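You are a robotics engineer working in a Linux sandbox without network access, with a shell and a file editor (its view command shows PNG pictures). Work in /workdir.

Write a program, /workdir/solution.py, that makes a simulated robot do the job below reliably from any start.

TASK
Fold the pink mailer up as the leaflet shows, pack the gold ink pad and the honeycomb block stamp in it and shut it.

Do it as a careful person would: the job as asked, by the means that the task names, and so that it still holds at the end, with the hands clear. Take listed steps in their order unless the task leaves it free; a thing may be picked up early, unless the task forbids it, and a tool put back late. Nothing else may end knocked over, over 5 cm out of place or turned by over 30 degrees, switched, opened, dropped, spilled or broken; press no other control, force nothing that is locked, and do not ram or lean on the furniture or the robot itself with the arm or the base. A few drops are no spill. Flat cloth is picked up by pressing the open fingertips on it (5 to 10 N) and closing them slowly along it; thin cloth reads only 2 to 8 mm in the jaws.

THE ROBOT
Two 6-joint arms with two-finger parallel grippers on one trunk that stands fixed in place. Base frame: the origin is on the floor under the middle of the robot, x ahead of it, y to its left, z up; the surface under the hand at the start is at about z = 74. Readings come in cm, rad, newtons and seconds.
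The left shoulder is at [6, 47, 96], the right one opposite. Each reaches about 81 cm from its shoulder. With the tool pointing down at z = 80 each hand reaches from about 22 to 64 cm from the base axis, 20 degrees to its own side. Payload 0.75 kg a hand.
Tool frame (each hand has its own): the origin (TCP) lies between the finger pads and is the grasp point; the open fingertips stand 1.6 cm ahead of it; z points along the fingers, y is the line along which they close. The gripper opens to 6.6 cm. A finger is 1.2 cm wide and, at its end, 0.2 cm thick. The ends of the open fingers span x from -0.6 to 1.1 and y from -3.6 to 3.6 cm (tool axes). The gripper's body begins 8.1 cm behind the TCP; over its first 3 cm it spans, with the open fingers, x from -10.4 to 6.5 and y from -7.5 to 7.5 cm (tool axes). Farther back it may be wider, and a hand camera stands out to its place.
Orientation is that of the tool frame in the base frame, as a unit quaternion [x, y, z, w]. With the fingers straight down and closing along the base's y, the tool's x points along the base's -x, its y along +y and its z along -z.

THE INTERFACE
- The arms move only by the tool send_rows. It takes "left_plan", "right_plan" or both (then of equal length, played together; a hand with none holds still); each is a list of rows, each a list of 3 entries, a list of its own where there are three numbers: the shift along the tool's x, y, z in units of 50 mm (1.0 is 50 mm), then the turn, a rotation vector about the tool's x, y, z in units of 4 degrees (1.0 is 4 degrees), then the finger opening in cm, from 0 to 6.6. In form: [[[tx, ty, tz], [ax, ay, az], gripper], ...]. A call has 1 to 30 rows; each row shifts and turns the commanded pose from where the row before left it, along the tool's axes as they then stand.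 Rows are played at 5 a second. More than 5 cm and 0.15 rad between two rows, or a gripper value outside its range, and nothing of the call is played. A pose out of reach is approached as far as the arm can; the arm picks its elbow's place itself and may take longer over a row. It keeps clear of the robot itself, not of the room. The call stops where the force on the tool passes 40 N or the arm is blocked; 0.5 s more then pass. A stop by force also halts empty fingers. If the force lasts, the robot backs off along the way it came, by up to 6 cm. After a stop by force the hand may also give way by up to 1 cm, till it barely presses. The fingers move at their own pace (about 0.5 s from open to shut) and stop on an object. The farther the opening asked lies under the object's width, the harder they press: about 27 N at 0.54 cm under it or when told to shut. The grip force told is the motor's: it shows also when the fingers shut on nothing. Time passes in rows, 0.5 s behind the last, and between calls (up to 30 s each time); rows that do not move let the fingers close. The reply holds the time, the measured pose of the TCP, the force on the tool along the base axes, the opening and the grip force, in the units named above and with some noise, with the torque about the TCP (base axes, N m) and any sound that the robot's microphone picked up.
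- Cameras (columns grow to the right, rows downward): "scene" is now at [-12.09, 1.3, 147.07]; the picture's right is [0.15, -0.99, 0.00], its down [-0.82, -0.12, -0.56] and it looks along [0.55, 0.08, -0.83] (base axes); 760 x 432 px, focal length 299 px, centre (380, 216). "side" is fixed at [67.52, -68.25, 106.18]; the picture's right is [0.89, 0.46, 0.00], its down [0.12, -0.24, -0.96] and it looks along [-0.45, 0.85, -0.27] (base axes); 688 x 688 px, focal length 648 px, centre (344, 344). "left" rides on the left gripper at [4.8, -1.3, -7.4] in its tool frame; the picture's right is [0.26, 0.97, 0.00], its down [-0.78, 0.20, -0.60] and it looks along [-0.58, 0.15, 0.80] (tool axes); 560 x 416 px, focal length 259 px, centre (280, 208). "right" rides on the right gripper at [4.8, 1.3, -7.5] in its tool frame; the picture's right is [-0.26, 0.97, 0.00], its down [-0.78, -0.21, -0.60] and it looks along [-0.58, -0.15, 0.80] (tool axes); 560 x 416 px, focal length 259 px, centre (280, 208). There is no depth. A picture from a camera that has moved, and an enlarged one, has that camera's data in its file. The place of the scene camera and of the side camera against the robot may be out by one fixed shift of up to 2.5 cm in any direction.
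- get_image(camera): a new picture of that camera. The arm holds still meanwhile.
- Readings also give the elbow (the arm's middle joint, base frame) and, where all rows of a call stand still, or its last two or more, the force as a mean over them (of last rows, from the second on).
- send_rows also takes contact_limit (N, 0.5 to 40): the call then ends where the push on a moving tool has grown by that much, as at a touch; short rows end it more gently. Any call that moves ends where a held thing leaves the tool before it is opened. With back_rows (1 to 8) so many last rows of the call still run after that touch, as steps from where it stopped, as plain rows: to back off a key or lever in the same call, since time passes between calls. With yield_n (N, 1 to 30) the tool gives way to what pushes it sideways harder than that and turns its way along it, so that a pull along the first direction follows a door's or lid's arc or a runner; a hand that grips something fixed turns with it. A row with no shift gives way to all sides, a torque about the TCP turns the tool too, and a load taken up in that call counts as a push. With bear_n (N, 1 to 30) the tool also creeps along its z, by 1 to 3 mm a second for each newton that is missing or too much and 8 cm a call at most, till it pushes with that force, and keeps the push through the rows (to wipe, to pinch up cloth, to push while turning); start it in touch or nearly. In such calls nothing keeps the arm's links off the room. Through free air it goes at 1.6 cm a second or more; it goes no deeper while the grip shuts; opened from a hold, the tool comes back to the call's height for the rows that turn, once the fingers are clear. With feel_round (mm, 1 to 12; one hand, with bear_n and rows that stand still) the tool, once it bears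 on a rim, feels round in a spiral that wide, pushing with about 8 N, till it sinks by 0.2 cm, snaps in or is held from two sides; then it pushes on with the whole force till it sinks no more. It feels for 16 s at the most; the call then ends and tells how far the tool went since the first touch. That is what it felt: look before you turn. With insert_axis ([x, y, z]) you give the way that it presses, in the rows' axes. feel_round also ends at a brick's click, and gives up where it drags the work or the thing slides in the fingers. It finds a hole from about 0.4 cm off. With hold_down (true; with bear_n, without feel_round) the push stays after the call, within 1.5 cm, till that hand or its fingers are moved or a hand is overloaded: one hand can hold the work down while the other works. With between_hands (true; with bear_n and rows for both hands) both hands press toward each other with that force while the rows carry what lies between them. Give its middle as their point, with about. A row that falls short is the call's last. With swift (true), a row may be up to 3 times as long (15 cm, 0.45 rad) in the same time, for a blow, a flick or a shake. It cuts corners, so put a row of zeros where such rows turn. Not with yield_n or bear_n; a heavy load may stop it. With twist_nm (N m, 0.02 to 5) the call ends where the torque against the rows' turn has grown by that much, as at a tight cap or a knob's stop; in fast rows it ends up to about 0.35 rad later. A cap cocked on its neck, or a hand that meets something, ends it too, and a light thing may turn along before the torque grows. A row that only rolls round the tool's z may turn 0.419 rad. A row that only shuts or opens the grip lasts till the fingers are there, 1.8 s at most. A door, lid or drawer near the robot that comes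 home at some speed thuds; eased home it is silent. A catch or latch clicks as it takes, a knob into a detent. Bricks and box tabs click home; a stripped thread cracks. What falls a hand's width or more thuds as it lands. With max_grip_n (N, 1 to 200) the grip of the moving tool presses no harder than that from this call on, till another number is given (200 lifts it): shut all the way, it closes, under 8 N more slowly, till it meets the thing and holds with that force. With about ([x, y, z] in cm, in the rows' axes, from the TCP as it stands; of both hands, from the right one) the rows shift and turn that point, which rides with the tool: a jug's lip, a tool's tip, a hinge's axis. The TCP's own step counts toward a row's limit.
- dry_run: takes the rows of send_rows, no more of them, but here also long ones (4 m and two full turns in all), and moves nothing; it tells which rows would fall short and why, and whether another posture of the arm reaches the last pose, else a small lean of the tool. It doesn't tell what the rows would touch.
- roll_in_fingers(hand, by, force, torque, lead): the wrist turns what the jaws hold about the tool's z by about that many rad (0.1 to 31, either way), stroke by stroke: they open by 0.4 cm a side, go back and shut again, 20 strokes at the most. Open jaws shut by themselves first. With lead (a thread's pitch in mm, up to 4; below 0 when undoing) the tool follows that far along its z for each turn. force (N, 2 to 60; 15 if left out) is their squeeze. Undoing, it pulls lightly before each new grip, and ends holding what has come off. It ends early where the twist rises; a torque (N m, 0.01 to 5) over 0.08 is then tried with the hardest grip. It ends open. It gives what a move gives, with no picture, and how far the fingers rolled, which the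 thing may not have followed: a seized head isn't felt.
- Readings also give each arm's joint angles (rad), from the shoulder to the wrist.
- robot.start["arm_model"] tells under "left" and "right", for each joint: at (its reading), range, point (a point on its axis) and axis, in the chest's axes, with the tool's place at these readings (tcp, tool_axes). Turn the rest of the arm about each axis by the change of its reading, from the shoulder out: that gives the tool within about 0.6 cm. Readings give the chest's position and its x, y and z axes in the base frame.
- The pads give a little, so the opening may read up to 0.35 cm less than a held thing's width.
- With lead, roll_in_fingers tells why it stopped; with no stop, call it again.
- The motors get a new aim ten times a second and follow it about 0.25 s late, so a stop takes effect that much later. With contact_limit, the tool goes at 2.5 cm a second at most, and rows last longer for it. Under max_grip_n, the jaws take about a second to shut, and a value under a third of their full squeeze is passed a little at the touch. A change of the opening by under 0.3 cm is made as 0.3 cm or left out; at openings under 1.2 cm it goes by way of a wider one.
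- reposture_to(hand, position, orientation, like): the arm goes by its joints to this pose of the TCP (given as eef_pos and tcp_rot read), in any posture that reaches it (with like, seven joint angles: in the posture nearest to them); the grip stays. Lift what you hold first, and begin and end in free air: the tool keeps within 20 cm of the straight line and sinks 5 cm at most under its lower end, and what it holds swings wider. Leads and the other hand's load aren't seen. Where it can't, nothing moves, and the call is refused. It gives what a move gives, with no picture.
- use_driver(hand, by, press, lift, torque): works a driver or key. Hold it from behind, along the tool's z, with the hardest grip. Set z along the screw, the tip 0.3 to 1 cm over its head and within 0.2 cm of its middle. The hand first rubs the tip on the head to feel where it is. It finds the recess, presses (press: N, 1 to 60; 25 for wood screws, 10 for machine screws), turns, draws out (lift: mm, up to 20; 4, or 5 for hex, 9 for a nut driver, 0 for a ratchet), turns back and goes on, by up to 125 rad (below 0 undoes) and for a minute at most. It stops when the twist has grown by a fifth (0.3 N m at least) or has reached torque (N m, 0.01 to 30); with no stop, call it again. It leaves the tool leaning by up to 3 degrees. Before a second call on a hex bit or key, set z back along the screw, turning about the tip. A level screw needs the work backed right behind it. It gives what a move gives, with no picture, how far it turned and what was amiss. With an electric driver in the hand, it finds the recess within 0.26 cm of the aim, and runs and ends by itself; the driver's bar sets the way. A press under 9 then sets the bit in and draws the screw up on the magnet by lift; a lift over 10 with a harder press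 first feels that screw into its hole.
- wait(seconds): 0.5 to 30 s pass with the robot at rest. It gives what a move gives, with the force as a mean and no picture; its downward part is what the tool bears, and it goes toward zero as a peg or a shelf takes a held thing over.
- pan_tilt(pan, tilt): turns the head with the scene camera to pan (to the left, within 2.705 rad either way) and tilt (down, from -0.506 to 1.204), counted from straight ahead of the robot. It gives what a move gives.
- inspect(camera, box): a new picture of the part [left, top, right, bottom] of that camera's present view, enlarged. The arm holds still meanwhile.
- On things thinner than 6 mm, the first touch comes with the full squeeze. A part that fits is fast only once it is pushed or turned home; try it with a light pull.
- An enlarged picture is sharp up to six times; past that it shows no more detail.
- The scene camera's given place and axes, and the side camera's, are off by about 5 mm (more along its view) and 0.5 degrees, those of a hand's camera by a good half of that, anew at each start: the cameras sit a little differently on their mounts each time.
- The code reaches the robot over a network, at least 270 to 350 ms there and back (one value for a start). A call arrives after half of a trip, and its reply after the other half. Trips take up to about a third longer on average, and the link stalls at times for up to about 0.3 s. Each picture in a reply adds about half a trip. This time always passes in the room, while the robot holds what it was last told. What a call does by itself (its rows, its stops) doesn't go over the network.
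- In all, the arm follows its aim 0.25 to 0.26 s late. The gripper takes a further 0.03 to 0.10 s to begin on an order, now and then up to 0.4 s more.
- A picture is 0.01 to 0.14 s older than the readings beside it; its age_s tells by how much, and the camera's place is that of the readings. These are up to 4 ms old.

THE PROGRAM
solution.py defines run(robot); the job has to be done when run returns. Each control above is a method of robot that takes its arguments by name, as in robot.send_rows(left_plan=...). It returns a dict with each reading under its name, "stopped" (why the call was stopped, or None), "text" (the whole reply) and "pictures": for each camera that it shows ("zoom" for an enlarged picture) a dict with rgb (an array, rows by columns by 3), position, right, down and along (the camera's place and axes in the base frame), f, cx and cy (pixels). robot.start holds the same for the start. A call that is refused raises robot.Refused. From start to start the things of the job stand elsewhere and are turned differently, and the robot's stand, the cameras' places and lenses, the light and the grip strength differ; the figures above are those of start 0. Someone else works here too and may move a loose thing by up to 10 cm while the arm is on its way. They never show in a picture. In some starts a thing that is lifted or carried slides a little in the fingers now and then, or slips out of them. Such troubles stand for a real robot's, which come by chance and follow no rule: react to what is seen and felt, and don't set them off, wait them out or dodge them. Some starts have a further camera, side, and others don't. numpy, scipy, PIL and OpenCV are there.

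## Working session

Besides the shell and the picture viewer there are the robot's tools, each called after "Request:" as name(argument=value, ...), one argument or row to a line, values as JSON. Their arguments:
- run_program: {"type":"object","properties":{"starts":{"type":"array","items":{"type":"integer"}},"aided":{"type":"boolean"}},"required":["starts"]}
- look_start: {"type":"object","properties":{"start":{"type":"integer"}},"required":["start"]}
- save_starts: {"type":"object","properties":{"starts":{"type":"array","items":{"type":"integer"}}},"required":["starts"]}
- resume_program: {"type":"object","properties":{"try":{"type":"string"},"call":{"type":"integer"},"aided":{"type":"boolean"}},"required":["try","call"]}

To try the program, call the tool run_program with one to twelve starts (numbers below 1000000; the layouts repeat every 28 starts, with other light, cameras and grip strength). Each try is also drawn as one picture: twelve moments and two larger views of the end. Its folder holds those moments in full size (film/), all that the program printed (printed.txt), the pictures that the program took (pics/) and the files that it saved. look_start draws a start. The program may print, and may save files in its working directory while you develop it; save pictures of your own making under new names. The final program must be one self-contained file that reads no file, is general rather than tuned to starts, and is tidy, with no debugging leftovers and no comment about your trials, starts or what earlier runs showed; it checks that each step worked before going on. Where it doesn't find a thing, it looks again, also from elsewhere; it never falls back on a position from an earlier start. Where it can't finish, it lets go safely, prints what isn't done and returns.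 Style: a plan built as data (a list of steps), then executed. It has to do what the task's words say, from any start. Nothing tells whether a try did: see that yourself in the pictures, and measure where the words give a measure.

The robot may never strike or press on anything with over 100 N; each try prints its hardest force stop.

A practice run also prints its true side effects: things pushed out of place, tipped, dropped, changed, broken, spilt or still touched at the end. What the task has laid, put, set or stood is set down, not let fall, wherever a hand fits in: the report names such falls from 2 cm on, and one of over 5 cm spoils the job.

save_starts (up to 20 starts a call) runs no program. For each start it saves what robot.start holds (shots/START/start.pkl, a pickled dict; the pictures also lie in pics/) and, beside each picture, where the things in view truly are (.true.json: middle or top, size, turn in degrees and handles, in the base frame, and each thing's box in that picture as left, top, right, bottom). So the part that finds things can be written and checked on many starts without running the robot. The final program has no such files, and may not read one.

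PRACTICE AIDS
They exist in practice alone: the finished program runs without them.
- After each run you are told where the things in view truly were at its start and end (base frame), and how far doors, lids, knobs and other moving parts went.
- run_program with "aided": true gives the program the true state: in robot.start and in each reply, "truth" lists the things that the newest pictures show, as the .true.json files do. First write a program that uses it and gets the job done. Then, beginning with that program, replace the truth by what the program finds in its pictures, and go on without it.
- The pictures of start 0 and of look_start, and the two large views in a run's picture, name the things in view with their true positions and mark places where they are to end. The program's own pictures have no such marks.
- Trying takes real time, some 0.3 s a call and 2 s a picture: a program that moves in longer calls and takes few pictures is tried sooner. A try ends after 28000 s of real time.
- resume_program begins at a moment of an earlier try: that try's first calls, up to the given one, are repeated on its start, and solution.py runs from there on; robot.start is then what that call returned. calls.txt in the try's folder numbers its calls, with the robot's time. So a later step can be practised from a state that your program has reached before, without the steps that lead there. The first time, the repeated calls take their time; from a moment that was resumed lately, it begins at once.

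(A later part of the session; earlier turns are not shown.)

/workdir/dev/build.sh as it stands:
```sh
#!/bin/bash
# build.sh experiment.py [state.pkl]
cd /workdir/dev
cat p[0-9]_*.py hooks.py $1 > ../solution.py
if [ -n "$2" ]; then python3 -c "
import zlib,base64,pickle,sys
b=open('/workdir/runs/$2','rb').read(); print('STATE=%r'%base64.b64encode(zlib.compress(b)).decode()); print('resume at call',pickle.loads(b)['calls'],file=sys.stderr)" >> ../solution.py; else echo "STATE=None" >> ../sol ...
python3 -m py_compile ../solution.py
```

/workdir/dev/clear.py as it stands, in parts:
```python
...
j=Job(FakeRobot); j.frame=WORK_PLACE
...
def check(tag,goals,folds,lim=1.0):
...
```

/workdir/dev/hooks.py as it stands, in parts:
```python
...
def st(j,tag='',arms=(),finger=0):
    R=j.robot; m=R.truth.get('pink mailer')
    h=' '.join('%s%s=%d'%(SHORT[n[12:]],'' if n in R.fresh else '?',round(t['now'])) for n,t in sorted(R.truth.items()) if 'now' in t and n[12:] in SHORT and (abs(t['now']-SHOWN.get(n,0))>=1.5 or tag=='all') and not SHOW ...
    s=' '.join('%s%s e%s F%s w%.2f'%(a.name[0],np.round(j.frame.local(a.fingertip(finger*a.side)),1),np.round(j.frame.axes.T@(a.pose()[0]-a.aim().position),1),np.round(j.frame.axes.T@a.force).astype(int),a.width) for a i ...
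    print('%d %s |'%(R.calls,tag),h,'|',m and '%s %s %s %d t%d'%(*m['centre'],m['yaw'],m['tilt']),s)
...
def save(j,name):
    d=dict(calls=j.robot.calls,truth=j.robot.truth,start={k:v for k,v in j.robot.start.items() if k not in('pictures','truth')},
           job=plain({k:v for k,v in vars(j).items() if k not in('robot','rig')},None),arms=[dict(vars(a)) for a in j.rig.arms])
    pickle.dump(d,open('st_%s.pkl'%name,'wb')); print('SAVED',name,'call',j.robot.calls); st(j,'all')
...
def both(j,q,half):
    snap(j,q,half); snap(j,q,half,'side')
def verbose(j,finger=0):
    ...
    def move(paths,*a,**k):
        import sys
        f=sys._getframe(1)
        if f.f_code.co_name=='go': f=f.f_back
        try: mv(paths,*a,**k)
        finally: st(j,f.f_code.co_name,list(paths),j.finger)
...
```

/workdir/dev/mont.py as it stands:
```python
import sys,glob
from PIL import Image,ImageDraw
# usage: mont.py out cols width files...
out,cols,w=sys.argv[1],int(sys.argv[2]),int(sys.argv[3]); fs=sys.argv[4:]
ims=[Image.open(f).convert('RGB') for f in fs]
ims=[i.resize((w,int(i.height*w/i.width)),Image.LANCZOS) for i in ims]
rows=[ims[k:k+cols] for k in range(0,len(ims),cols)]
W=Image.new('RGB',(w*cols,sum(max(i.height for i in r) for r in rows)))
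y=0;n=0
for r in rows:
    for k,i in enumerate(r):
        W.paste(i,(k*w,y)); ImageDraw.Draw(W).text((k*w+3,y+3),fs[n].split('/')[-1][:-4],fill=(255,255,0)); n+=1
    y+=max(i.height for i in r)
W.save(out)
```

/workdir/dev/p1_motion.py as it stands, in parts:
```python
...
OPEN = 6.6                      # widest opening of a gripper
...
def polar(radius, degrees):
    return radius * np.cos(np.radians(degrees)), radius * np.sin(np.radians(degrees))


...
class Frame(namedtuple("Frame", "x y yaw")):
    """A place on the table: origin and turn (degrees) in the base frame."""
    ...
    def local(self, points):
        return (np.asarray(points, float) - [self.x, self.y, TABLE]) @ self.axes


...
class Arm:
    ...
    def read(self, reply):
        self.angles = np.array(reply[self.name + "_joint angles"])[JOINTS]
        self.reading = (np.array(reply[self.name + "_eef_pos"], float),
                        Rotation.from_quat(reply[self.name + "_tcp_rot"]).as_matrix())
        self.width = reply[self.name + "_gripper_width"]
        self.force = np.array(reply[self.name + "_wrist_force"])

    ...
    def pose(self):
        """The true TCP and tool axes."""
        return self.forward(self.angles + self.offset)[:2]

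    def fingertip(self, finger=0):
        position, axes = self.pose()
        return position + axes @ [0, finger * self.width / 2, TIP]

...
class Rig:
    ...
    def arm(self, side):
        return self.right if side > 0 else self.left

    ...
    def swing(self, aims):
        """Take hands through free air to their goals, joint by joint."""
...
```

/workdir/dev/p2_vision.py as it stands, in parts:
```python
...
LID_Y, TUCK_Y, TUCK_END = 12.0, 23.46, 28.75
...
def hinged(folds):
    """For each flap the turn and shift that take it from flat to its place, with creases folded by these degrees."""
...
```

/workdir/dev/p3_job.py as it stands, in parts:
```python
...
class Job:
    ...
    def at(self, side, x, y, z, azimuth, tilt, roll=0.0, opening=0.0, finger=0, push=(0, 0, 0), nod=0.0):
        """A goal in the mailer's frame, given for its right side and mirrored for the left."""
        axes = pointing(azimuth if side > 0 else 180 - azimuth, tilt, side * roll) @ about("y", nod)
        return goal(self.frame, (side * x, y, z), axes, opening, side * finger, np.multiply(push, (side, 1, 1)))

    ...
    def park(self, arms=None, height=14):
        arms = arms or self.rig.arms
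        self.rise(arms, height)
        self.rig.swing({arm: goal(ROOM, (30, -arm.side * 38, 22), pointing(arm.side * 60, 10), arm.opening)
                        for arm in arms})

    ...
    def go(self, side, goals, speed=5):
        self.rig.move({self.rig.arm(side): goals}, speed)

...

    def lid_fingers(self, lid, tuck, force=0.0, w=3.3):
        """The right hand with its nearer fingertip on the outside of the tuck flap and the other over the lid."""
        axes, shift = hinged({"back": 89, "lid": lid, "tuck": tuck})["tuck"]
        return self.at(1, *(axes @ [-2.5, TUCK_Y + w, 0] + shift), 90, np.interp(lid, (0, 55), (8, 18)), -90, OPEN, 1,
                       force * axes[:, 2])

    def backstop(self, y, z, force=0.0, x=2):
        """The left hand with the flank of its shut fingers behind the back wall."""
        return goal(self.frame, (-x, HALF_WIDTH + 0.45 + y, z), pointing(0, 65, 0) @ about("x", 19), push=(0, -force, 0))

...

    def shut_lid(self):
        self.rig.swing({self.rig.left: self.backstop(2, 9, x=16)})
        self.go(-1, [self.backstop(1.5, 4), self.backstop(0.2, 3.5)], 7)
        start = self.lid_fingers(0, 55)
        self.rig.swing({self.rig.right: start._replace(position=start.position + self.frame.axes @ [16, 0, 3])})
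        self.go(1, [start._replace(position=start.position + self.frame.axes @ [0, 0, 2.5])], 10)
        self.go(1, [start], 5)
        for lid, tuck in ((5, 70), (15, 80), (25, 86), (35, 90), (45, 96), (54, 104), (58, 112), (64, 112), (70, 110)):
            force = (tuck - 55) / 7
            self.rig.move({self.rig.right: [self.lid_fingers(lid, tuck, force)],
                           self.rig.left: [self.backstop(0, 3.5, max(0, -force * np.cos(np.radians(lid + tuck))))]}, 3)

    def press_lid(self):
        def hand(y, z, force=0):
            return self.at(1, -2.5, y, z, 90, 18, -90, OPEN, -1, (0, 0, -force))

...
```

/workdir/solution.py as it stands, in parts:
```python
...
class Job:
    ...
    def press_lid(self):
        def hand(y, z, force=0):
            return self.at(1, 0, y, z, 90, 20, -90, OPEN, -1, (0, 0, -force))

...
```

```bash
cd /workdir; cat dev/p2_vision.py; cat dev/c2.py; cat dev/clear.py
```

```text
# ---------------------------------------------------------------- the mailer's shape
# Its frame: origin under the middle of the bottom panel, x toward the right side wall, y toward the lid.

CARD = 0.3
HALF_LENGTH, HALF_WIDTH, HEIGHT = 9.32, 5.9, 6.1      # between creases
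EAR_X, EAR_END = 9.0, 14.4
TOP_X, INNER_X, SIDE_END = 15.43, 16.11, 21.97
WING_X, WING_END = 8.2, 13.35
LID_Y, TUCK_Y, TUCK_END = 12.0, 23.46, 28.75


def mirrored(half):
    """A polygon from its right half."""
    return np.array(list(half) + [(-x, y) for x, y in half[::-1] if x], float)


FRONT_EDGE = [(0, -10.87), (0.54, -11.01), (0.94, -11.41), (1.08, -11.95), (EAR_X, -11.95)]
EAR_EDGE = [(EAR_X, 6.1), (14.1, 6.15), (EAR_END, 6.45), (EAR_END, 10.25), (12.0, 11.55), (EAR_X, 11.8)]
WING_EDGE = [(WING_X, 12.25), (9.35, 12.6), (10.75, 13.5), (12.15, 15.25), (WING_END, 17.3), (WING_END, 21.1),
             (WING_X, 22.9)]
TUCK_EDGE = [(7.75, TUCK_Y), (7.75, 27.0), (7.3, 28.2), (6.1, TUCK_END)]
SIDE_EDGE = [(15.42, 6.02), (15.42, 5.67), (16.1, 5.67), (SIDE_END, 5.38)]
OUTLINE = mirrored(FRONT_EDGE + [(x, -y) for x, y in EAR_EDGE[:0:-1]] + [(x, -y) for x, y in SIDE_EDGE]
                   + SIDE_EDGE[::-1] + EAR_EDGE[1:] + WING_EDGE + [(WING_X, TUCK_Y)] + TUCK_EDGE)
SLOTS = [np.array([(-0.22, -1.22), (-0.22, 1.22), (0.22, 1.22), (0.22, -1.22)]) + (x, y)
         for x in (-8.68, 8.68) for y in (-3.12, 3.12)]


def flap_table():
    """For each flap: its parent, a point of its crease, the crease's direction, and its outline when flat."""
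    def band(half, near, far):
        return [(-half, near), (half, near), (half, far), (-half, far)]

    table = {"back": (None, (0, HALF_WIDTH), (1, 0), band(EAR_X, HALF_WIDTH, LID_Y)),
             "front": (None, (0, -HALF_WIDTH), (-1, 0), mirrored(FRONT_EDGE + [(EAR_X, -HALF_WIDTH)])),
             "lid": ("back", (0, LID_Y), (1, 0), band(WING_X, LID_Y, TUCK_Y)),
             "tuck": ("lid", (0, TUCK_Y), (1, 0), mirrored(TUCK_EDGE))}
    for side in (-1, 1):
        for name, parent, x, outline in [
                ("back ear", "back", EAR_X, EAR_EDGE),
                ("front ear", "front", EAR_X, [(x, -y) for x, y in EAR_EDGE]),
                ("wing", "lid", WING_X, WING_EDGE),
                ("outer", None, HALF_LENGTH, [point[::-1] for point in band(6.02, HALF_LENGTH, TOP_X)]),
                ("top", ("outer", side), TOP_X, [point[::-1] for point in band(5.67, TOP_X, INNER_X)]),
                ("inner", ("top", side), INNER_X, [(INNER_X, -5.67), (SIDE_END, -5.38), (SIDE_END, 5.38),
                                                   (INNER_X, 5.67)])]:
            table[name, side] = (parent, (side * x, 0), (0, -side), np.array(outline) * (side, 1))
    return table


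FLAPS = flap_table()
BOTTOM = np.array([(-1, -1), (1, -1), (1, 1), (-1, 1)]) * (HALF_LENGTH, HALF_WIDTH)


def hinged(folds):
    """For each flap the turn and shift that take it from flat to its place, with creases folded by these degrees."""
    places = {None: (np.eye(3), np.zeros(3))}
    for name, (parent, point, direction, _) in FLAPS.items():
        axes, shift = places[parent]
        point = np.r_[point, CARD / 2]
        rotation = turn(np.r_[direction, 0] * np.radians(folds.get(name, 0)))
        places[name] = (axes @ rotation, axes @ (point - rotation @ point) + shift)
    return places


def panels(folds):
    """The corners of every panel (None: the bottom) in the mailer's frame."""
    return {name: lifted(FLAPS[name][3] if name else BOTTOM, CARD / 2) @ axes.T + shift
            for name, (axes, shift) in hinged(folds).items()}


def rim_points(polygons, spacing):
    """Points along anticlockwise polygons, and the outward direction at each."""
    points, outward = [], []
    for polygon in polygons:
        for a, b in zip(polygon, np.roll(polygon, -1, 0)):
            length = np.linalg.norm(b - a)
            count = int((length - 0.2) / spacing)
            for part in (np.arange(count) + 0.5) / max(count, 1):
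                points.append(a + part * (b - a))
                outward.append(np.array([b[1] - a[1], a[0] - b[0]]) / length)
    return np.array(points), np.array(outward)


def lifted(points, height):
    return np.c_[points, np.full(len(points), height)]


RIM, RIM_OUTWARD = rim_points([OUTLINE] + SLOTS, 0.4)
FIELD = np.mgrid[-26:26:0.9, -16:33:0.9].reshape(2, -1).T
FIELD_DEPTH = np.array([cv2.pointPolygonTest(OUTLINE.astype(np.float32), tuple(p), True) for p in FIELD])
FIELD, FIELD_SIDE = FIELD[np.abs(FIELD_DEPTH) < 4], np.sign(FIELD_DEPTH[np.abs(FIELD_DEPTH) < 4])


# ---------------------------------------------------------------- pictures

class Camera(namedtuple("Camera", "position axes f centre")):
    """A pinhole camera; the columns of `axes` are the picture's right, down and along."""

    @classmethod
    def of(cls, picture):
        axes = np.array([picture["right"], picture["down"], picture["along"]], float).T
        return cls(np.array(picture["position"], float), axes, picture["f"], np.array([picture["cx"], picture["cy"]]))

    def project(self, points):
        local = (points - self.position) @ self.axes
        return self.centre + self.f * local[..., :2] / np.maximum(local[..., 2:], 1e-3)

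    def on_level(self, pixels, height):
        """The points at a height that show at these pixels."""
        rays = (np.asarray(pixels, float) - self.centre) / self.f @ self.axes[:, :2].T + self.axes[:, 2]
        return self.position + rays * (height - self.position[2]) / rays[..., 2:]

    def moved(self, change, pivot):
        """Shifted by change[:3] and turned by change[3:] about a pivot."""
        rotation = turn(change[3:])
        return self._replace(position=rotation @ (self.position - pivot) + pivot + change[:3],
                             axes=rotation @ self.axes)


class Colours:
    """Where a picture shows pink card and where the wooden table."""

    def __init__(self, rgb):
        self.rgb = rgb
        smooth = cv2.GaussianBlur(rgb.astype(np.float32), (0, 0), 0.8) + 4
        red, blue = np.log(smooth[..., 0] / smooth[..., 1]), np.log(smooth[..., 2] / smooth[..., 1])
        self.light = smooth.mean(-1)
        self.pink = (red + blue > 0.2) & (red > 0.18) & (self.light > 45)
        self.wood = (red + blue < 0.05) & (red - blue > 0.25) & (self.light > 40)
        self.pinkness = smooth @ np.float32([1, -2, 1])

    def within(self, pixels, margin):
        return ((pixels > margin) & (pixels < np.array(self.rgb.shape[1::-1]) - margin)).all(-1)


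def sample(image, pixels):
    return map_coordinates(image.astype(np.float32, copy=False), [pixels[..., 1] - 0.5, pixels[..., 0] - 0.5], order=1)


# Points of the blank's rim (its frame), where each was seen, and the direction across the rim in the picture.
Sighting = namedtuple("Sighting", "points pixels across")


def sight_rim(colours, camera, frame, reach):
    """Find the flat blank's rim within `reach` pixels of where the camera should show it."""
    def shown(points):
        return camera.project(frame.world(lifted(points, CARD)))

    expected = shown(RIM)
    along = shown(RIM + 0.05 * RIM_OUTWARD[:, ::-1] * [-1, 1]) - expected
    across = along[:, ::-1] * [1, -1] / (np.linalg.norm(along, axis=1)[:, None] + 1e-9)
    across *= np.sign((across * (shown(RIM + 0.05 * RIM_OUTWARD) - expected)).sum(1))[:, None]
    steps = np.arange(-reach - 5, reach + 5.01, 0.5)
    lines = expected[:, None] + across[:, None] * steps[:, None]
    pink, wood, level = (sample(image, lines) for image in (colours.pink, colours.wood, colours.pinkness))
    found = np.full(len(RIM), np.nan)
    for i in np.flatnonzero(colours.within(expected, 4)):
        ends = [j for j in np.flatnonzero((pink[i, :-1] >= 0.5) & (pink[i, 1:] < 0.5))
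                if 8 <= j < len(steps) - 10 and pink[i, j - 4:j].min() > 0.5 and wood[i, j + 1:j + 16].max() > 0.5]
        if ends:
            j = min(ends, key=lambda end: abs(steps[end]))
            half = (level[i, j - 7:j - 3].mean() + level[i, j + 3:j + 7].mean()) / 2
            for k in range(j - 5, j + 5):
                if level[i, k] >= half > level[i, k + 1]:
                    found[i] = steps[k] + 0.5 * (level[i, k] - half) / (level[i, k] - level[i, k + 1])
                    break
    seen = ~np.isnan(found)
    return Sighting(lifted(RIM[seen], CARD), expected[seen] + across[seen] * found[seen, None], across[seen])


def misfit(sighting, camera, frame):
    return ((camera.project(frame.world(sighting.points)) - sighting.pixels) * sighting.across).sum(1)


def match_blank(colours, camera, frame, pivot, doubt):
    """The sighting of the flat blank by a camera whose place is in doubt by so much (3 shifts, 3 turns)."""
    votes = cv2.GaussianBlur(colours.pink.astype(np.float32) - colours.wood, (0, 0), 2)
    field = frame.world(lifted(FIELD, CARD))

    def conflict(guess):
        pixels = camera.moved(guess * doubt, pivot).project(field)
        agreement = sample(votes, pixels) * FIELD_SIDE
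        return np.maximum(-agreement, 0).sum() - 0.03 * np.maximum(agreement, 0).sum() + 0.5 * guess @ guess

    guesses = sorted(np.random.default_rng(0).normal(size=(200, 6)), key=conflict)[:2] + [np.zeros(6)]
    guess = min((minimize(conflict, g, method="Powell", options={"xtol": 0.02, "ftol": 1e-3}) for g in guesses),
                key=lambda result: result.fun).x
    for reach in (14, 8, 4, 3):
        sighting = sight_rim(colours, camera.moved(guess * doubt, pivot), frame, reach)
        if len(sighting.points) < 60:
            return None
        fit = least_squares(lambda g: np.r_[misfit(sighting, camera.moved(g * doubt, pivot), frame), 0.3 * g],
                            guess, loss="soft_l1" if reach > 4 else "cauchy", f_scale=max(0.5, reach / 6))
        guess = fit.x
    return sighting if np.median(np.abs(fit.fun[:-6])) < 0.8 else None


def search_blank(colours, camera):
    """Roughly where the flat blank lies, with its lid away from the robot, or None."""
    cells = np.mgrid[-5:95:0.5, -60:60:0.5].transpose(1, 2, 0)
    pixels = camera.project(np.concatenate([cells, np.full(cells.shape[:2] + (1,), TABLE)], -1))
    votes = sample(colours.pink.astype(np.float32) - colours.wood, pixels)
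    best = (0, None)
    for yaw in np.arange(-165, -14, 3):
        shape = np.zeros((130, 130), np.float32)
        corners = (OUTLINE @ about("z", yaw)[:2, :2].T * 2 + 65)[:, ::-1]
        cv2.fillPoly(shape, [np.round(corners).astype(np.int32)], 1)
        scores = cv2.matchTemplate(votes, 2 * shape - cv2.dilate(shape, np.ones((9, 9))), cv2.TM_CCORR)
        row, column = np.unravel_index(scores.argmax(), scores.shape)
        if scores.max() / shape.sum() > best[0]:
            best = (scores.max() / shape.sum(), Frame(*cells[row + 65, column + 65], yaw))
    return best[1] if best[0] > 0.6 else None


# ---------------------------------------------------------------- calibration

# A picture of the flat blank: by which arm's camera (None: the scene camera), at which joint readings, the camera
# as it was told, what it showed, and the number of the place where the blank lay.
View = namedtuple("View", "arm angles camera sighting place")


def hand_camera(arm, angles, told, offset, mount):
    """Where a hand's camera truly is."""
    read_tcp, read_axes, _ = arm.forward(angles)
    tcp, axes, _ = arm.forward(angles + offset)
    return told._replace(position=tcp + axes @ (read_axes.T @ (told.position - read_tcp) + mount[:3]),
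                         axes=axes @ turn(mount[3:]) @ read_axes.T @ told.axes)


def calibrate(arms, views, places):
    """Set the arms' joint offsets and camera mounts; give the scene camera's error and the blank's places."""
    doubt = np.r_[np.tile(np.r_[np.radians([1.5, 0.7, 0.7, 3, 2, 3]), [0.3] * 3, [0.005] * 3], 2),
                  [1.5] * 3, [0.009] * 3, np.tile([3, 3, 5], len(places))]

    def unpack(guess):
        values = guess * doubt
        return (dict(zip(arms, values[:24].reshape(2, 2, 6))), values[24:30],
                [Frame(*(change + place)) for change, place in zip(values[30:].reshape(-1, 3), places)])

    def misfits(guess):
        errors, scene, frames = unpack(guess)
        cameras = [hand_camera(v.arm, v.angles, v.camera, *errors[v.arm]) if v.arm
                   else v.camera.moved(scene, v.camera.position) for v in views]
        return np.concatenate([misfit(v.sighting, camera, frames[v.place])[::2] for v, camera in zip(views, cameras)]
                              + [1.5 * guess])

    fit = least_squares(misfits, np.zeros(len(doubt)), loss="soft_l1", max_nfev=25, ftol=1e-4)
    errors, scene, frames = unpack(fit.x)
    for arm in arms:
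        arm.target = arm.target + errors[arm][0] - arm.offset
        arm.offset, arm.mount = errors[arm]
    return scene, frames, np.median(np.abs(fit.fun))
exec(open('clear.py').read())
j.frame=Frame(36,.5,-90)
B={'back':89,'front':88}
for s in (1,-1): B.update({('outer',s):90,('top',s):80,('inner',s):100,('back ear',s):90,('front ear',s):90,('wing',s):94})
for l,t in ((0,55),(25,86),(54,104),(70,110)):
  check('l%d t%d'%(l,t),{1:j.lid_fingers(l,t),-1:j.backstop(0,3.5)},{**B,'lid':l,'tuck':t},.4)
s=j.lid_fingers(0,55)
for d in ([16,0,3],[0,0,2.5]): check('app',{1:s._replace(position=s.position+j.frame.axes@d)},{**B,'tuck':58})
check('bs',{-1:j.backstop(2,9,x=16)},B)
print(j.frame.axes.T@j.backstop(0,3).axes*10)
import pickle,numpy as np
for f in ('p1_motion.py','p2_vision.py','p3_job.py'): exec(open('/workdir/dev/'+f).read())
np.set_printoptions(precision=1,suppress=True,linewidth=200)
class FakeRobot: start=pickle.load(open('/workdir/shots/3/start.pkl','rb'))
j=Job(FakeRobot); j.frame=WORK_PLACE
def box(x0,x1,y0,y1,h0,h1):
    g=np.stack(np.meshgrid(*[np.linspace(a,b,max(2,int(abs(b-a)/.6)+1)) for a,b in ((x0,x1),(y0,y1),(h0,h1))]),-1).reshape(-1,3); return g
def hand(o,side):
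    P={}
    for f in (-1,1):
        pts=[]
        for h in np.arange(0,9.1,.3):
            hh=min(h,6.3); pts.append(box(-.6-.29*hh,.6+.29*hh,f*(o/2+max(0,hh-2)*.13),f*(o/2+.2+.36*hh),h,h))
        P['f%+d'%f]=np.vstack(pts)
    P['rail']=box(-2,2,-7.5,7.5,9.1,12); P['cam']=box(2,6.3,side*1.3-1,side*1.3+1,9.1,11.4)
    P['dummy']=np.vstack([box(-4,-7,-1.5,1.5,13,15.5),box(-7,-10,-2.5,2.5,12,15.5),box(-9,-11.5,-2.5,2.5,11.3,14)]); P['wrist']=box(-4,2,-3,3,12,24)
    return {k:v*[1,1,-1]+[0,0,TIP] for k,v in P.items()}
def cloud(g,side): return {k:j.frame.local(v@g.axes.T+g.position) for k,v in hand(g.opening,side).items()}
def check(tag,goals,folds,lim=1.0):
    from scipy.spatial import cKDTree
    pl=hinged(folds); out=[]; C={s:cloud(g,s) for s,g in goals.items()}
    for s,g in goals.items():
        q=j.rig.arm(s).posture(g); out.append('%s q=%s'%('LR'[s>0],None if q is None else np.round(np.degrees(q)).astype(int)))
        for k,p in C[s].items():
            if p[:,2].min()<lim and k[0]!='f': out.append('%s/table %.1f'%(k,p[:,2].min()))
            w=j.frame.world(p); d=np.hypot(np.maximum(w[:,0]-18,0),np.maximum(w[:,2]-83.3,0)).min()
            if d<lim+.5: out.append('%s/deck %.1f'%(k,d))
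            for n,(A,t) in pl.items():
                if n is None: continue
                l=(p-t)@A; near=l[np.abs(l[:,2]-.15)<lim+.2]; poly=np.float32(FLAPS[n][3])
                if len(near):
                    d=np.array([np.hypot(max(0,-cv2.pointPolygonTest(poly,(float(x),float(y)),True)),z-.15) for x,y,z in near])-.15
                    if d.min()<lim:
                        ins=np.array([cv2.pointPolygonTest(poly,(float(x),float(y)),False)>0 for x,y,z in near]); z=near[ins,2]-.15
                        thru=len(z) and z.min()<-.3 and z.max()>.3
                        out.append('%s/%s %s'%(k,n if isinstance(n,str) else n[0]+'LR'[n[1]>0],'THRU' if thru else '%.1f'%d.min()))
    if len(C)==2:
        d=cKDTree(np.vstack(list(C[1].values()))).query(np.vstack(list(C[-1].values())))[0].min()
        out.append('hands %.1f'%d)
    print(tag,'|',', '.join(out))
```

```bash
cd /workdir/dev; python3 - <<'E'
import re
s=open('p3_job.py').read()
s=s.replace("(axes @ [-2.5, TUCK_Y + w, 0] + shift), 90, np.interp(lid, (0, 55), (8, 18)), -90, OPEN, 1,","(axes @ [0, TUCK_Y + w, 0] + shift), 90, np.interp(lid, (0, 55), (20, 20)), -90, OPEN, 1,")
s=s.replace("return self.at(1, -2.5, y, z, 90, 18, -90, OPEN, -1, (0, 0, -force))","return self.at(1, 0, y, z, 90, 20, -90, OPEN, -1, (0, 0, -force))")
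open('p3_job.py','w').write(s)
E
python3 c2.py
```

```text
l0 t55 | R q=[ 58  47  37 -17  85 -32], f+1/tuck -0.1, L q=[  31   58   75   79   67 -120], f-1/back -0.1, f-1/lid -0.1, f-1/back earL -0.0, f-1/wingL 0.0, f-1/outerL 0.0, f-1/innerL 0.3, f+1/back 0.2, hands 7.1
l25 t86 | R q=[ 63  39  60 -19  73 -23], f+1/tuck -0.0, L q=[  31   58   75   79   67 -120], f-1/back -0.1, f-1/lid -0.1, f-1/back earL -0.0, f-1/wingL 0.1, f-1/outerL 0.0, f-1/innerL 0.3, f+1/back 0.2, hands 7.2
l54 t104 | R q=[ 66  39  70 -20  64 -16], f+1/tuck -0.0, L q=[  31   58   75   79   67 -120], f-1/back -0.1, f-1/lid -0.1, f-1/back earL -0.0, f-1/wingL 0.1, f-1/outerL 0.0, f-1/innerL 0.3, f+1/back 0.2, hands 7.8
l70 t110 | R q=[ 66  42  72 -21  60 -14], f+1/tuck -0.0, L q=[  31   58   75   79   67 -120], f-1/back -0.1, f-1/lid -0.1, f-1/back earL -0.0, f-1/wingL 0.2, f-1/outerL 0.0, f-1/innerL 0.3, f+1/back 0.2, hands 6.7
app | R q=[ 47  15  85 -16  67 -38]
app | R q=[ 58  49  29 -17  92 -34]
bs | L q=[  15   46   89   69   78 -125]
[[-4.2  3.   8.6]
 [ 0.   9.5 -3.3]
 [-9.1 -1.4 -4. ]]
```

```bash
cd /workdir/dev; cat > x10.py <<'E'
def experiment(j):
    R=j.rig.right; L=j.rig.left; verbose(j,1)
    j.shut_lid(); both(j,(0,0,6),14); save(j,'entered'); j.finger=-1
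    j.press_lid(); j.park(); st(j,'all'); both(j,(0,0,6),14)
E
./build.sh x10.py 046_start3/st_wings.pkl
```

```text
resume at call 483
```

Request:
resume_program(
  try="046_start3",
  call=483,
  aided=true,
)

```text
start 3: the program ran to its end; ended at 842 s after 44 calls; force stops 0; side effects: none; picture: runs/047_start3/film.png
truly, at the start (base frame, cm): pink mailer middle [29.5, 0.7, 74.1], turned -120.0 degrees; gold ink pad middle [39.5, 32.0, 74.9], turned 152.0 degrees; pink mailer inside top [29.8, 0.5, 74.3], turned -120.0 degrees; honeycomb block stamp middle [36.8, -35.5, 74.9], turned -96.0 degrees; pink mailer right lid wing middle [39.8, -17.2, 74.1], turned to 0.0 degrees (shut 90.0, open 0.0); pink mailer right back ear middle [31.4, -13.8, 74.1], turned to 0.0 degrees (shut 90.0, open 0.0); pink mailer lid middle [44.9, -8.1, 74.1], turned to -0.0 degrees (shut 90.0, open 0.0); pink mailer left front ear middle [27.6, 15.2, 74.1], turned to -0.0 degrees (shut 90.0, open 0.0); pink mailer left outer wall middle [35.6, 11.5, 74.1], turned to -0.0 degrees (shut 90.0, open 0.0); pink mailer left wall top middle [37.3, 14.4, 74.1], turned to 0.0 degrees (shut 90.0, open 0.0); pink mailer back wall middle [37.3, -3.7, 74.1], turned to -0.0 degrees (shut 90.0, open 0.0); pink mailer left inner wall middle [39.0, 17.3, 74.1], turned to 0.0 degrees (shut 90.0, open 0.0); pink mailer tuck flap middle [52.2, -12.3, 74.1], turned to -0.0 degrees (shut 90.0, open 0.0); pink mailer right outer wall middle [23.3, -10.1, 74.1], turned to -0.0 degrees (shut 90.0, open 0.0); pink mailer right wall top middle [21.7, -13.0, 74.1], turned to 0.0 degrees (shut 90.0, open 0.0); pink mailer right inner wall middle [20.0, -15.9, 74.1], turned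 to 0.0 degrees (shut 90.0, open 0.0)
truly, at the end (base frame, cm): pink mailer middle [30.9, -2.7, 74.1], turned -76.0 degrees; gold ink pad middle [31.6, 1.0, 75.2], turned 105.0 degrees; pink mailer inside top [31.3, -2.6, 74.3], turned -76.0 degrees; honeycomb block stamp middle [33.4, -5.8, 75.2], turned -74.0 degrees; pink mailer right lid wing middle [35.2, -10.3, 85.4], turned to 82.7 degrees (shut 90.0, open 0.0); pink mailer right wall top middle [33.1, -11.4, 80.3], turned to 80.9 degrees (shut 90.0, open 0.0); pink mailer right outer wall middle [33.2, -11.7, 77.2], turned to 89.6 degrees (shut 90.0, open 0.0); pink mailer right inner wall middle [33.0, -11.0, 77.4], turned to 98.3 degrees (shut 90.0, open 0.0); pink mailer left lid wing middle [31.1, 5.7, 85.4], turned to 94.0 degrees (shut 90.0, open 0.0); pink mailer tuck flap middle [31.5, -2.5, 92.5], turned to 50.1 degrees (shut 90.0, open 0.0); pink mailer left wall top middle [28.6, 6.1, 80.3], turned to 80.9 degrees (shut 90.0, open 0.0); pink mailer left back ear middle [31.8, 6.9, 77.1], turned to 89.5 degrees (shut 90.0, open 0.0); pink mailer left outer wall middle [28.6, 6.4, 77.2], turned to 89.6 degrees (shut 90.0, open 0.0); pink mailer left inner wall middle [28.7, 5.7, 77.4], turned to 98.3 degrees (shut 90.0, open 0.0); pink mailer lid middle [35.2, -1.5, 85.8], turned to 14.0 degrees (shut 90.0, open 0.0); napkin middle [58.0, 56.1, 76.7], its own corners [[47.9, 66.7, 78.5], [51.7, 53.0, 74.0], [67.2, 46.6, 74.8], [73.1, 54.7, 75.5]], 23% lying open
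truly, parts that move: pink mailer right lid wing turns from 90 (shut) to 0 (open) degrees: 0 at the start, -2.5 to 172 on the way, 82.7 at the end; pink mailer right back ear turns from 90 (shut) to 0 (open) degrees: 0 at the start, 0 to 0 on the way, 0 at the end; pink mailer lid turns from 90 (shut) to 0 (open) degrees: -0 at the start, -2.6 to 39.3 on the way, 14 at the end; pink mailer left front ear turns from 90 (shut) to 0 (open) degrees: -0 at the start, -0 to -0 on the way, -0 at the end; pink mailer left outer wall turns from 90 (shut) to 0 (open) degrees: -0 at the start, -0 to 89.6 on the way, 89.6 at the end; pink mailer left wall top turns from 90 (shut) to 0 (open) degrees: 0 at the start, 0 to 80.9 on the way, 80.9 at the end; pink mailer back wall turns from 90 (shut) to 0 (open) degrees: -0 at the start, -0 to 91.3 on the way, 91.2 at the end; pink mailer left inner wall turns from 90 (shut) to 0 (open) degrees: 0 at the start, 0 to 98.7 on the way, 98.3 at the end
 74.1 -89 t0 r[-0.4  3.6 21.9] e[-0.4 -0.1 -0.3] F[10 -6 -3] w6.60
493 shut_lid | tuck=65 | 35.7 0.5 74.1 -89 t0 r[-0.4  3.6 18.8] e[-0.5 -0.  -1. ] F[-15   9   4] w6.60
495 shut_lid | lid=7 tuck=82 | 35.7 0.5 74.1 -89 t0 r[-0.4  1.9 17.7] e[-0.4 -0.2 -1. ] F[-15   9   3] w6.60 l[-1.8  6.2  3. ] e[ 0.2 -0.1 -0.5] F[ 4  7 -4] w0.00
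497 shut_lid | B=91 lid=16 tuck=93 | 35.7 0.5 74.1 -89 t0 r[-0.3  0.  16.6] e[-0.3  0.1 -0.7] F[-11   6   4] w6.58 l[-1.7  6.2  3. ] e[ 0.3 -0.2 -0.5] F[ 0  2 -2] w0.00
499 shut_lid | lid=27 tuck=100 | 35.6 0.4 74.1 -89 t0 r[-0.2 -1.8 14.9] e[-0.2 -0.  -0.8] F[-12   4   4] w6.60 l[-1.8  6.1  2.9] e[ 0.2 -0.3 -0.6] F[ 1  4 -3] w0.00
501 shut_lid | lid=38 tuck=107 | 35.5 0.4 74.1 -88 t0 r[-0.1 -3.2 13.3] e[-0.1  0.  -0.7] F[-9  3  4] w6.60 l[-1.8  5.9  3. ] e[ 0.2 -0.5 -0.5] F[ 1  3 -2] w0.00
503 shut_lid | lid=39 tuck=115 | 35.5 0.4 74.1 -87 t0 r[-0.1 -3.8 11.6] e[-0.1  0.3 -0.4] F[-5  0  3] w6.60 l[-1.9  5.7  2.9] e[ 0.1 -0.6 -0.6] F[ 0  6 -2] w0.00
505 shut_lid | lid=20 tuck=66 | 34.4 -0.1 74.1 -86 t0 r[ 0.2 -3.4 10. ] e[ 0.2  1.1 -0.1] F[-1  0  4] w6.60 l[-1.2  4.6  3. ] e[ 0.8 -1.7 -0.5] F[ 3  5 -3] w0.00
507 shut_lid |  | 34.2 -0.1 74.1 -86 t0 r[ 0.5 -2.4  9.4] e[0.5 1.9 0.2] F[0 0 3] w6.60 l[-1.3  4.4  3. ] e[ 0.7 -1.9 -0.5] F[-1  0 -1] w0.00
509 shut_lid | tuck=70 | 34.2 -0.1 74.1 -86 t0 r[ 0.3 -2.6  8.5] e[0.3 1.9 0.4] F[-1  0  3] w6.60 l[-1.3  4.4  3. ] e[ 0.7 -1.9 -0.5] F[ 0  2 -1] w0.00
511 shut_lid | lid=22 tuck=79 | 34.2 -0.1 74.1 -86 t0 r[ 0.2 -2.9  7.3] e[0.2 1.9 0.4] F[-2  0  3] w6.60 l[-1.3  4.4  3. ] e[ 0.7 -1.9 -0.5] F[ 0 -1  0] w0.00
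SAVED entered call 513
513 all | B=91 F=90 Lbe=90 Lfe?=90 Lin=98 Lwing=94 Lout=90 Ltop=81 lid=22 Rbe?=90 Rfe?=90 Rin=98 Rwing=95 Rout?=90 Rtop=81 tuck=79 | 34.2 -0.1 74.1 -86 t0 
515 press_lid | lid=32 tuck=72 | 33.0 0.4 74.1 -86 t0 r[-0.2  1.1  8.9] e[-0.2  1.3  0.4] F[-7  6  4] w6.60
517 press_lid | tuck=73 | 31.9 0.2 74.1 -86 t0 r[0.  0.1 8.9] e[-0.   1.6  0.9] F[-7  7  9] w6.60
519 press_lid | tuck=77 | 31.9 0.2 74.1 -86 t0 r[-0.   0.3  8.5] e[-0.1  2.4  1.9] F[ 2  4 25] w6.60
521 press_lid | lid=20 tuck=66 | 29.4 0.3 74.1 -87 t0 r[-0.2 -2.2 13.1] e[-0.2  0.  -0.9] F[-1  1 -4] w6.60
523 rise |  | 29.4 0.3 74.1 -87 t0 l[-1.6  5.3 12.3] e[ 0.4 -1.  -1. ] F[ 5  7 -4] w0.00 r[-0.3 -2.3 13.2] e[-0.3 -0.1 -0.8] F[-1  0 -3] w6.60
525 all | B?=91 F?=90 Lbe=90 Lfe?=90 Lin=98 Lwing=94 Lout=90 Ltop=81 lid=14 Rbe?=90 Rfe?=90 Rin=98 Rwing=83 Rout=90 Rtop=81 tuck=50 | 30.9 -2.7 74.1 -76 t0
```

```bash
cd /workdir; ls runs/047_start3/pics | tail; python3 dev/mont.py dev/m1.png 2 700 $(ls runs/047_start3/pics/*zoom*.png | tail -4)
```

```text
577_zoom.json
577_zoom.png
578_zoom.json
578_zoom.png
592_zoom.json
592_zoom.png
593_zoom.json
593_zoom.png
```

View /workdir/dev/m1.png

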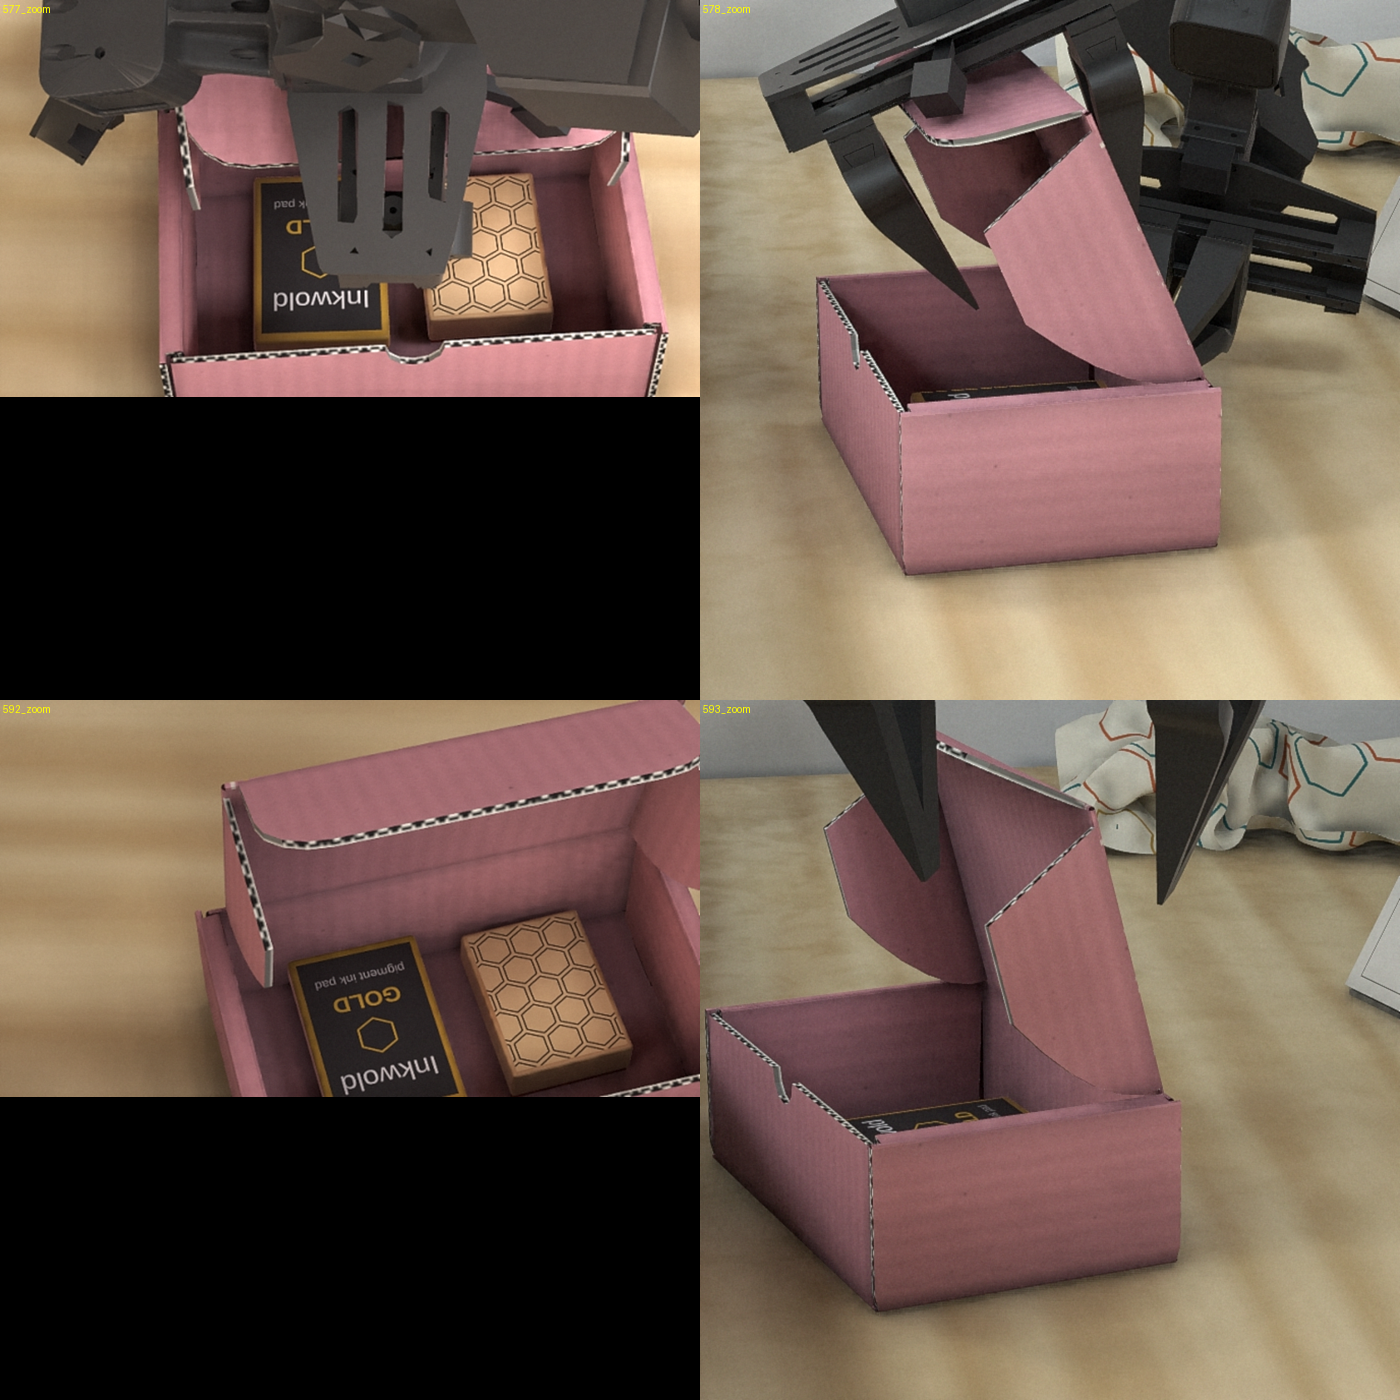

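```bash
cd /workdir/dev; python3 - <<'E'
s=open('p3_job.py').read()
a=s.index("    def lid_fingers("); b=s.index("    def backstop(")
s=s[:a]+'''    def lid_fingers(self, lid, tuck, spare=0.0, w=3.2, tilt=17):
        """The right hand astride the lid's front crease: one fingertip on the tuck flap and one on the lid."""
        places = hinged({"back": 90, "lid": lid, "tuck": tuck})
        tip = places["tuck"][0] @ [0, TUCK_Y + w, 0] + places["tuck"][1]
        axes, shift = places["lid"]
        span = (shift - tip) @ axes[:, 2] / (np.r_[0, polar(1, tilt)] @ axes[:, 2])
        return self.at(1, *tip, 90, tilt, -90, min(span + spare, OPEN), 1)

'''+s[b:]
a=s.index("    def shut_lid("); 
s=s[:a]+'''    def follow(self, side, goals, speed=4, trim=np.zeros(3)):
        """Go from goal to goal, each time making up for what the hand missed at the last."""
        for aim in goals:
            self.go(side, [aim._replace(position=aim.position + trim)], speed)
            trim = np.clip(trim + 0.7 * (aim.position - self.rig.arm(side).pose()[0]), -1.5, 1.5)
        return trim

    def shifted(self, aim, shift):
        return aim._replace(position=aim.position + self.frame.axes @ np.asarray(shift, float))

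    def shut_lid(self):
        self.rig.swing({self.rig.left: self.backstop(2, 9, x=16)})
        self.follow(-1, [self.backstop(1.5, 4), self.backstop(0.4, 3.5), self.backstop(0, 3.5)], 7)
        start = self.lid_fingers(0, 55, 4, tilt=20)
        self.rig.swing({self.rig.right: self.shifted(start, (16, 0, 3))})
        self.go(1, [self.shifted(start, (0, 0, 2.5))], 10)
        self.follow(1, [self.shifted(start, (0, 0, 1)), start] + [self.lid_fingers(*stage) for stage in (
            (5, 70, 3), (15, 86, 2), (26, 96, 1), (36, 102, 0.3), (45, 106), (53, 109), (59, 111), (65, 111), (71, 109))], 3)

    def press_lid(self):
        def hand(y, z, force=0):
            return self.at(1, 0, y, z, 90, 17, -90, OPEN, -1, (0, 0, -force))

        y, z = self.frame.local(self.rig.right.fingertip(-1))[1:]
        self.go(1, [hand(y, z - 0.3, 2)], 3)
        self.go(1, [hand(-2.2, 7.8, 4)], 3)
        self.go(1, [hand(-2.5, 6.4, 10)], 3)
        self.go(1, [hand(-2.5, 9), hand(-2.5, 14)], 4)
'''
open('p3_job.py','w').write(s)
s=open('hooks.py').read()
s=s.replace("        if f.f_code.co_name=='go': f=f.f_back\n","        while f.f_code.co_name in('go','follow'): f=f.f_back\n")
open('hooks.py','w').write(s)
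E
cat > c2.py <<'E'
exec(open('clear.py').read())
j.frame=Frame(36,.5,-90)
B={'back':89,'front':88}
for s in (1,-1): B.update({('outer',s):90,('top',s):80,('inner',s):100,('back ear',s):90,('front ear',s):90,('wing',s):94})
for st in ((5, 70, 3), (15, 86, 2), (26, 96, 1), (36, 102, 0.3), (53, 109), (71, 109)):
  g=j.lid_fingers(*st); check('%s o%.1f'%(st,g.opening),{1:g},{**B,'lid':st[0],'tuck':st[1]},.4)
E
python3 c2.py; ./build.sh x10.py 046_start3/st_wings.pkl
```

```text
(5, 70, 3) o6.2 | R q=[ 59  45  43 -15  83 -30], f+1/tuck -0.1
(15, 86, 2) o5.3 | R q=[ 61  41  53 -15  78 -26], f+1/tuck -0.1
(26, 96, 1) o4.4 | R q=[ 63  39  61 -16  73 -23], f+1/tuck 0.0
(36, 102, 0.3) o3.8 | R q=[ 65  39  65 -16  69 -20], f-1/lid 0.0, f+1/tuck 0.1
(53, 109) o4.0 | R q=[ 66  40  70 -17  65 -17], f-1/lid -0.1, f+1/tuck 0.1
(71, 109) o5.5 | R q=[ 66  42  72 -18  61 -16], f-1/lid -0.1, f+1/tuck 0.1resume at call 483
```

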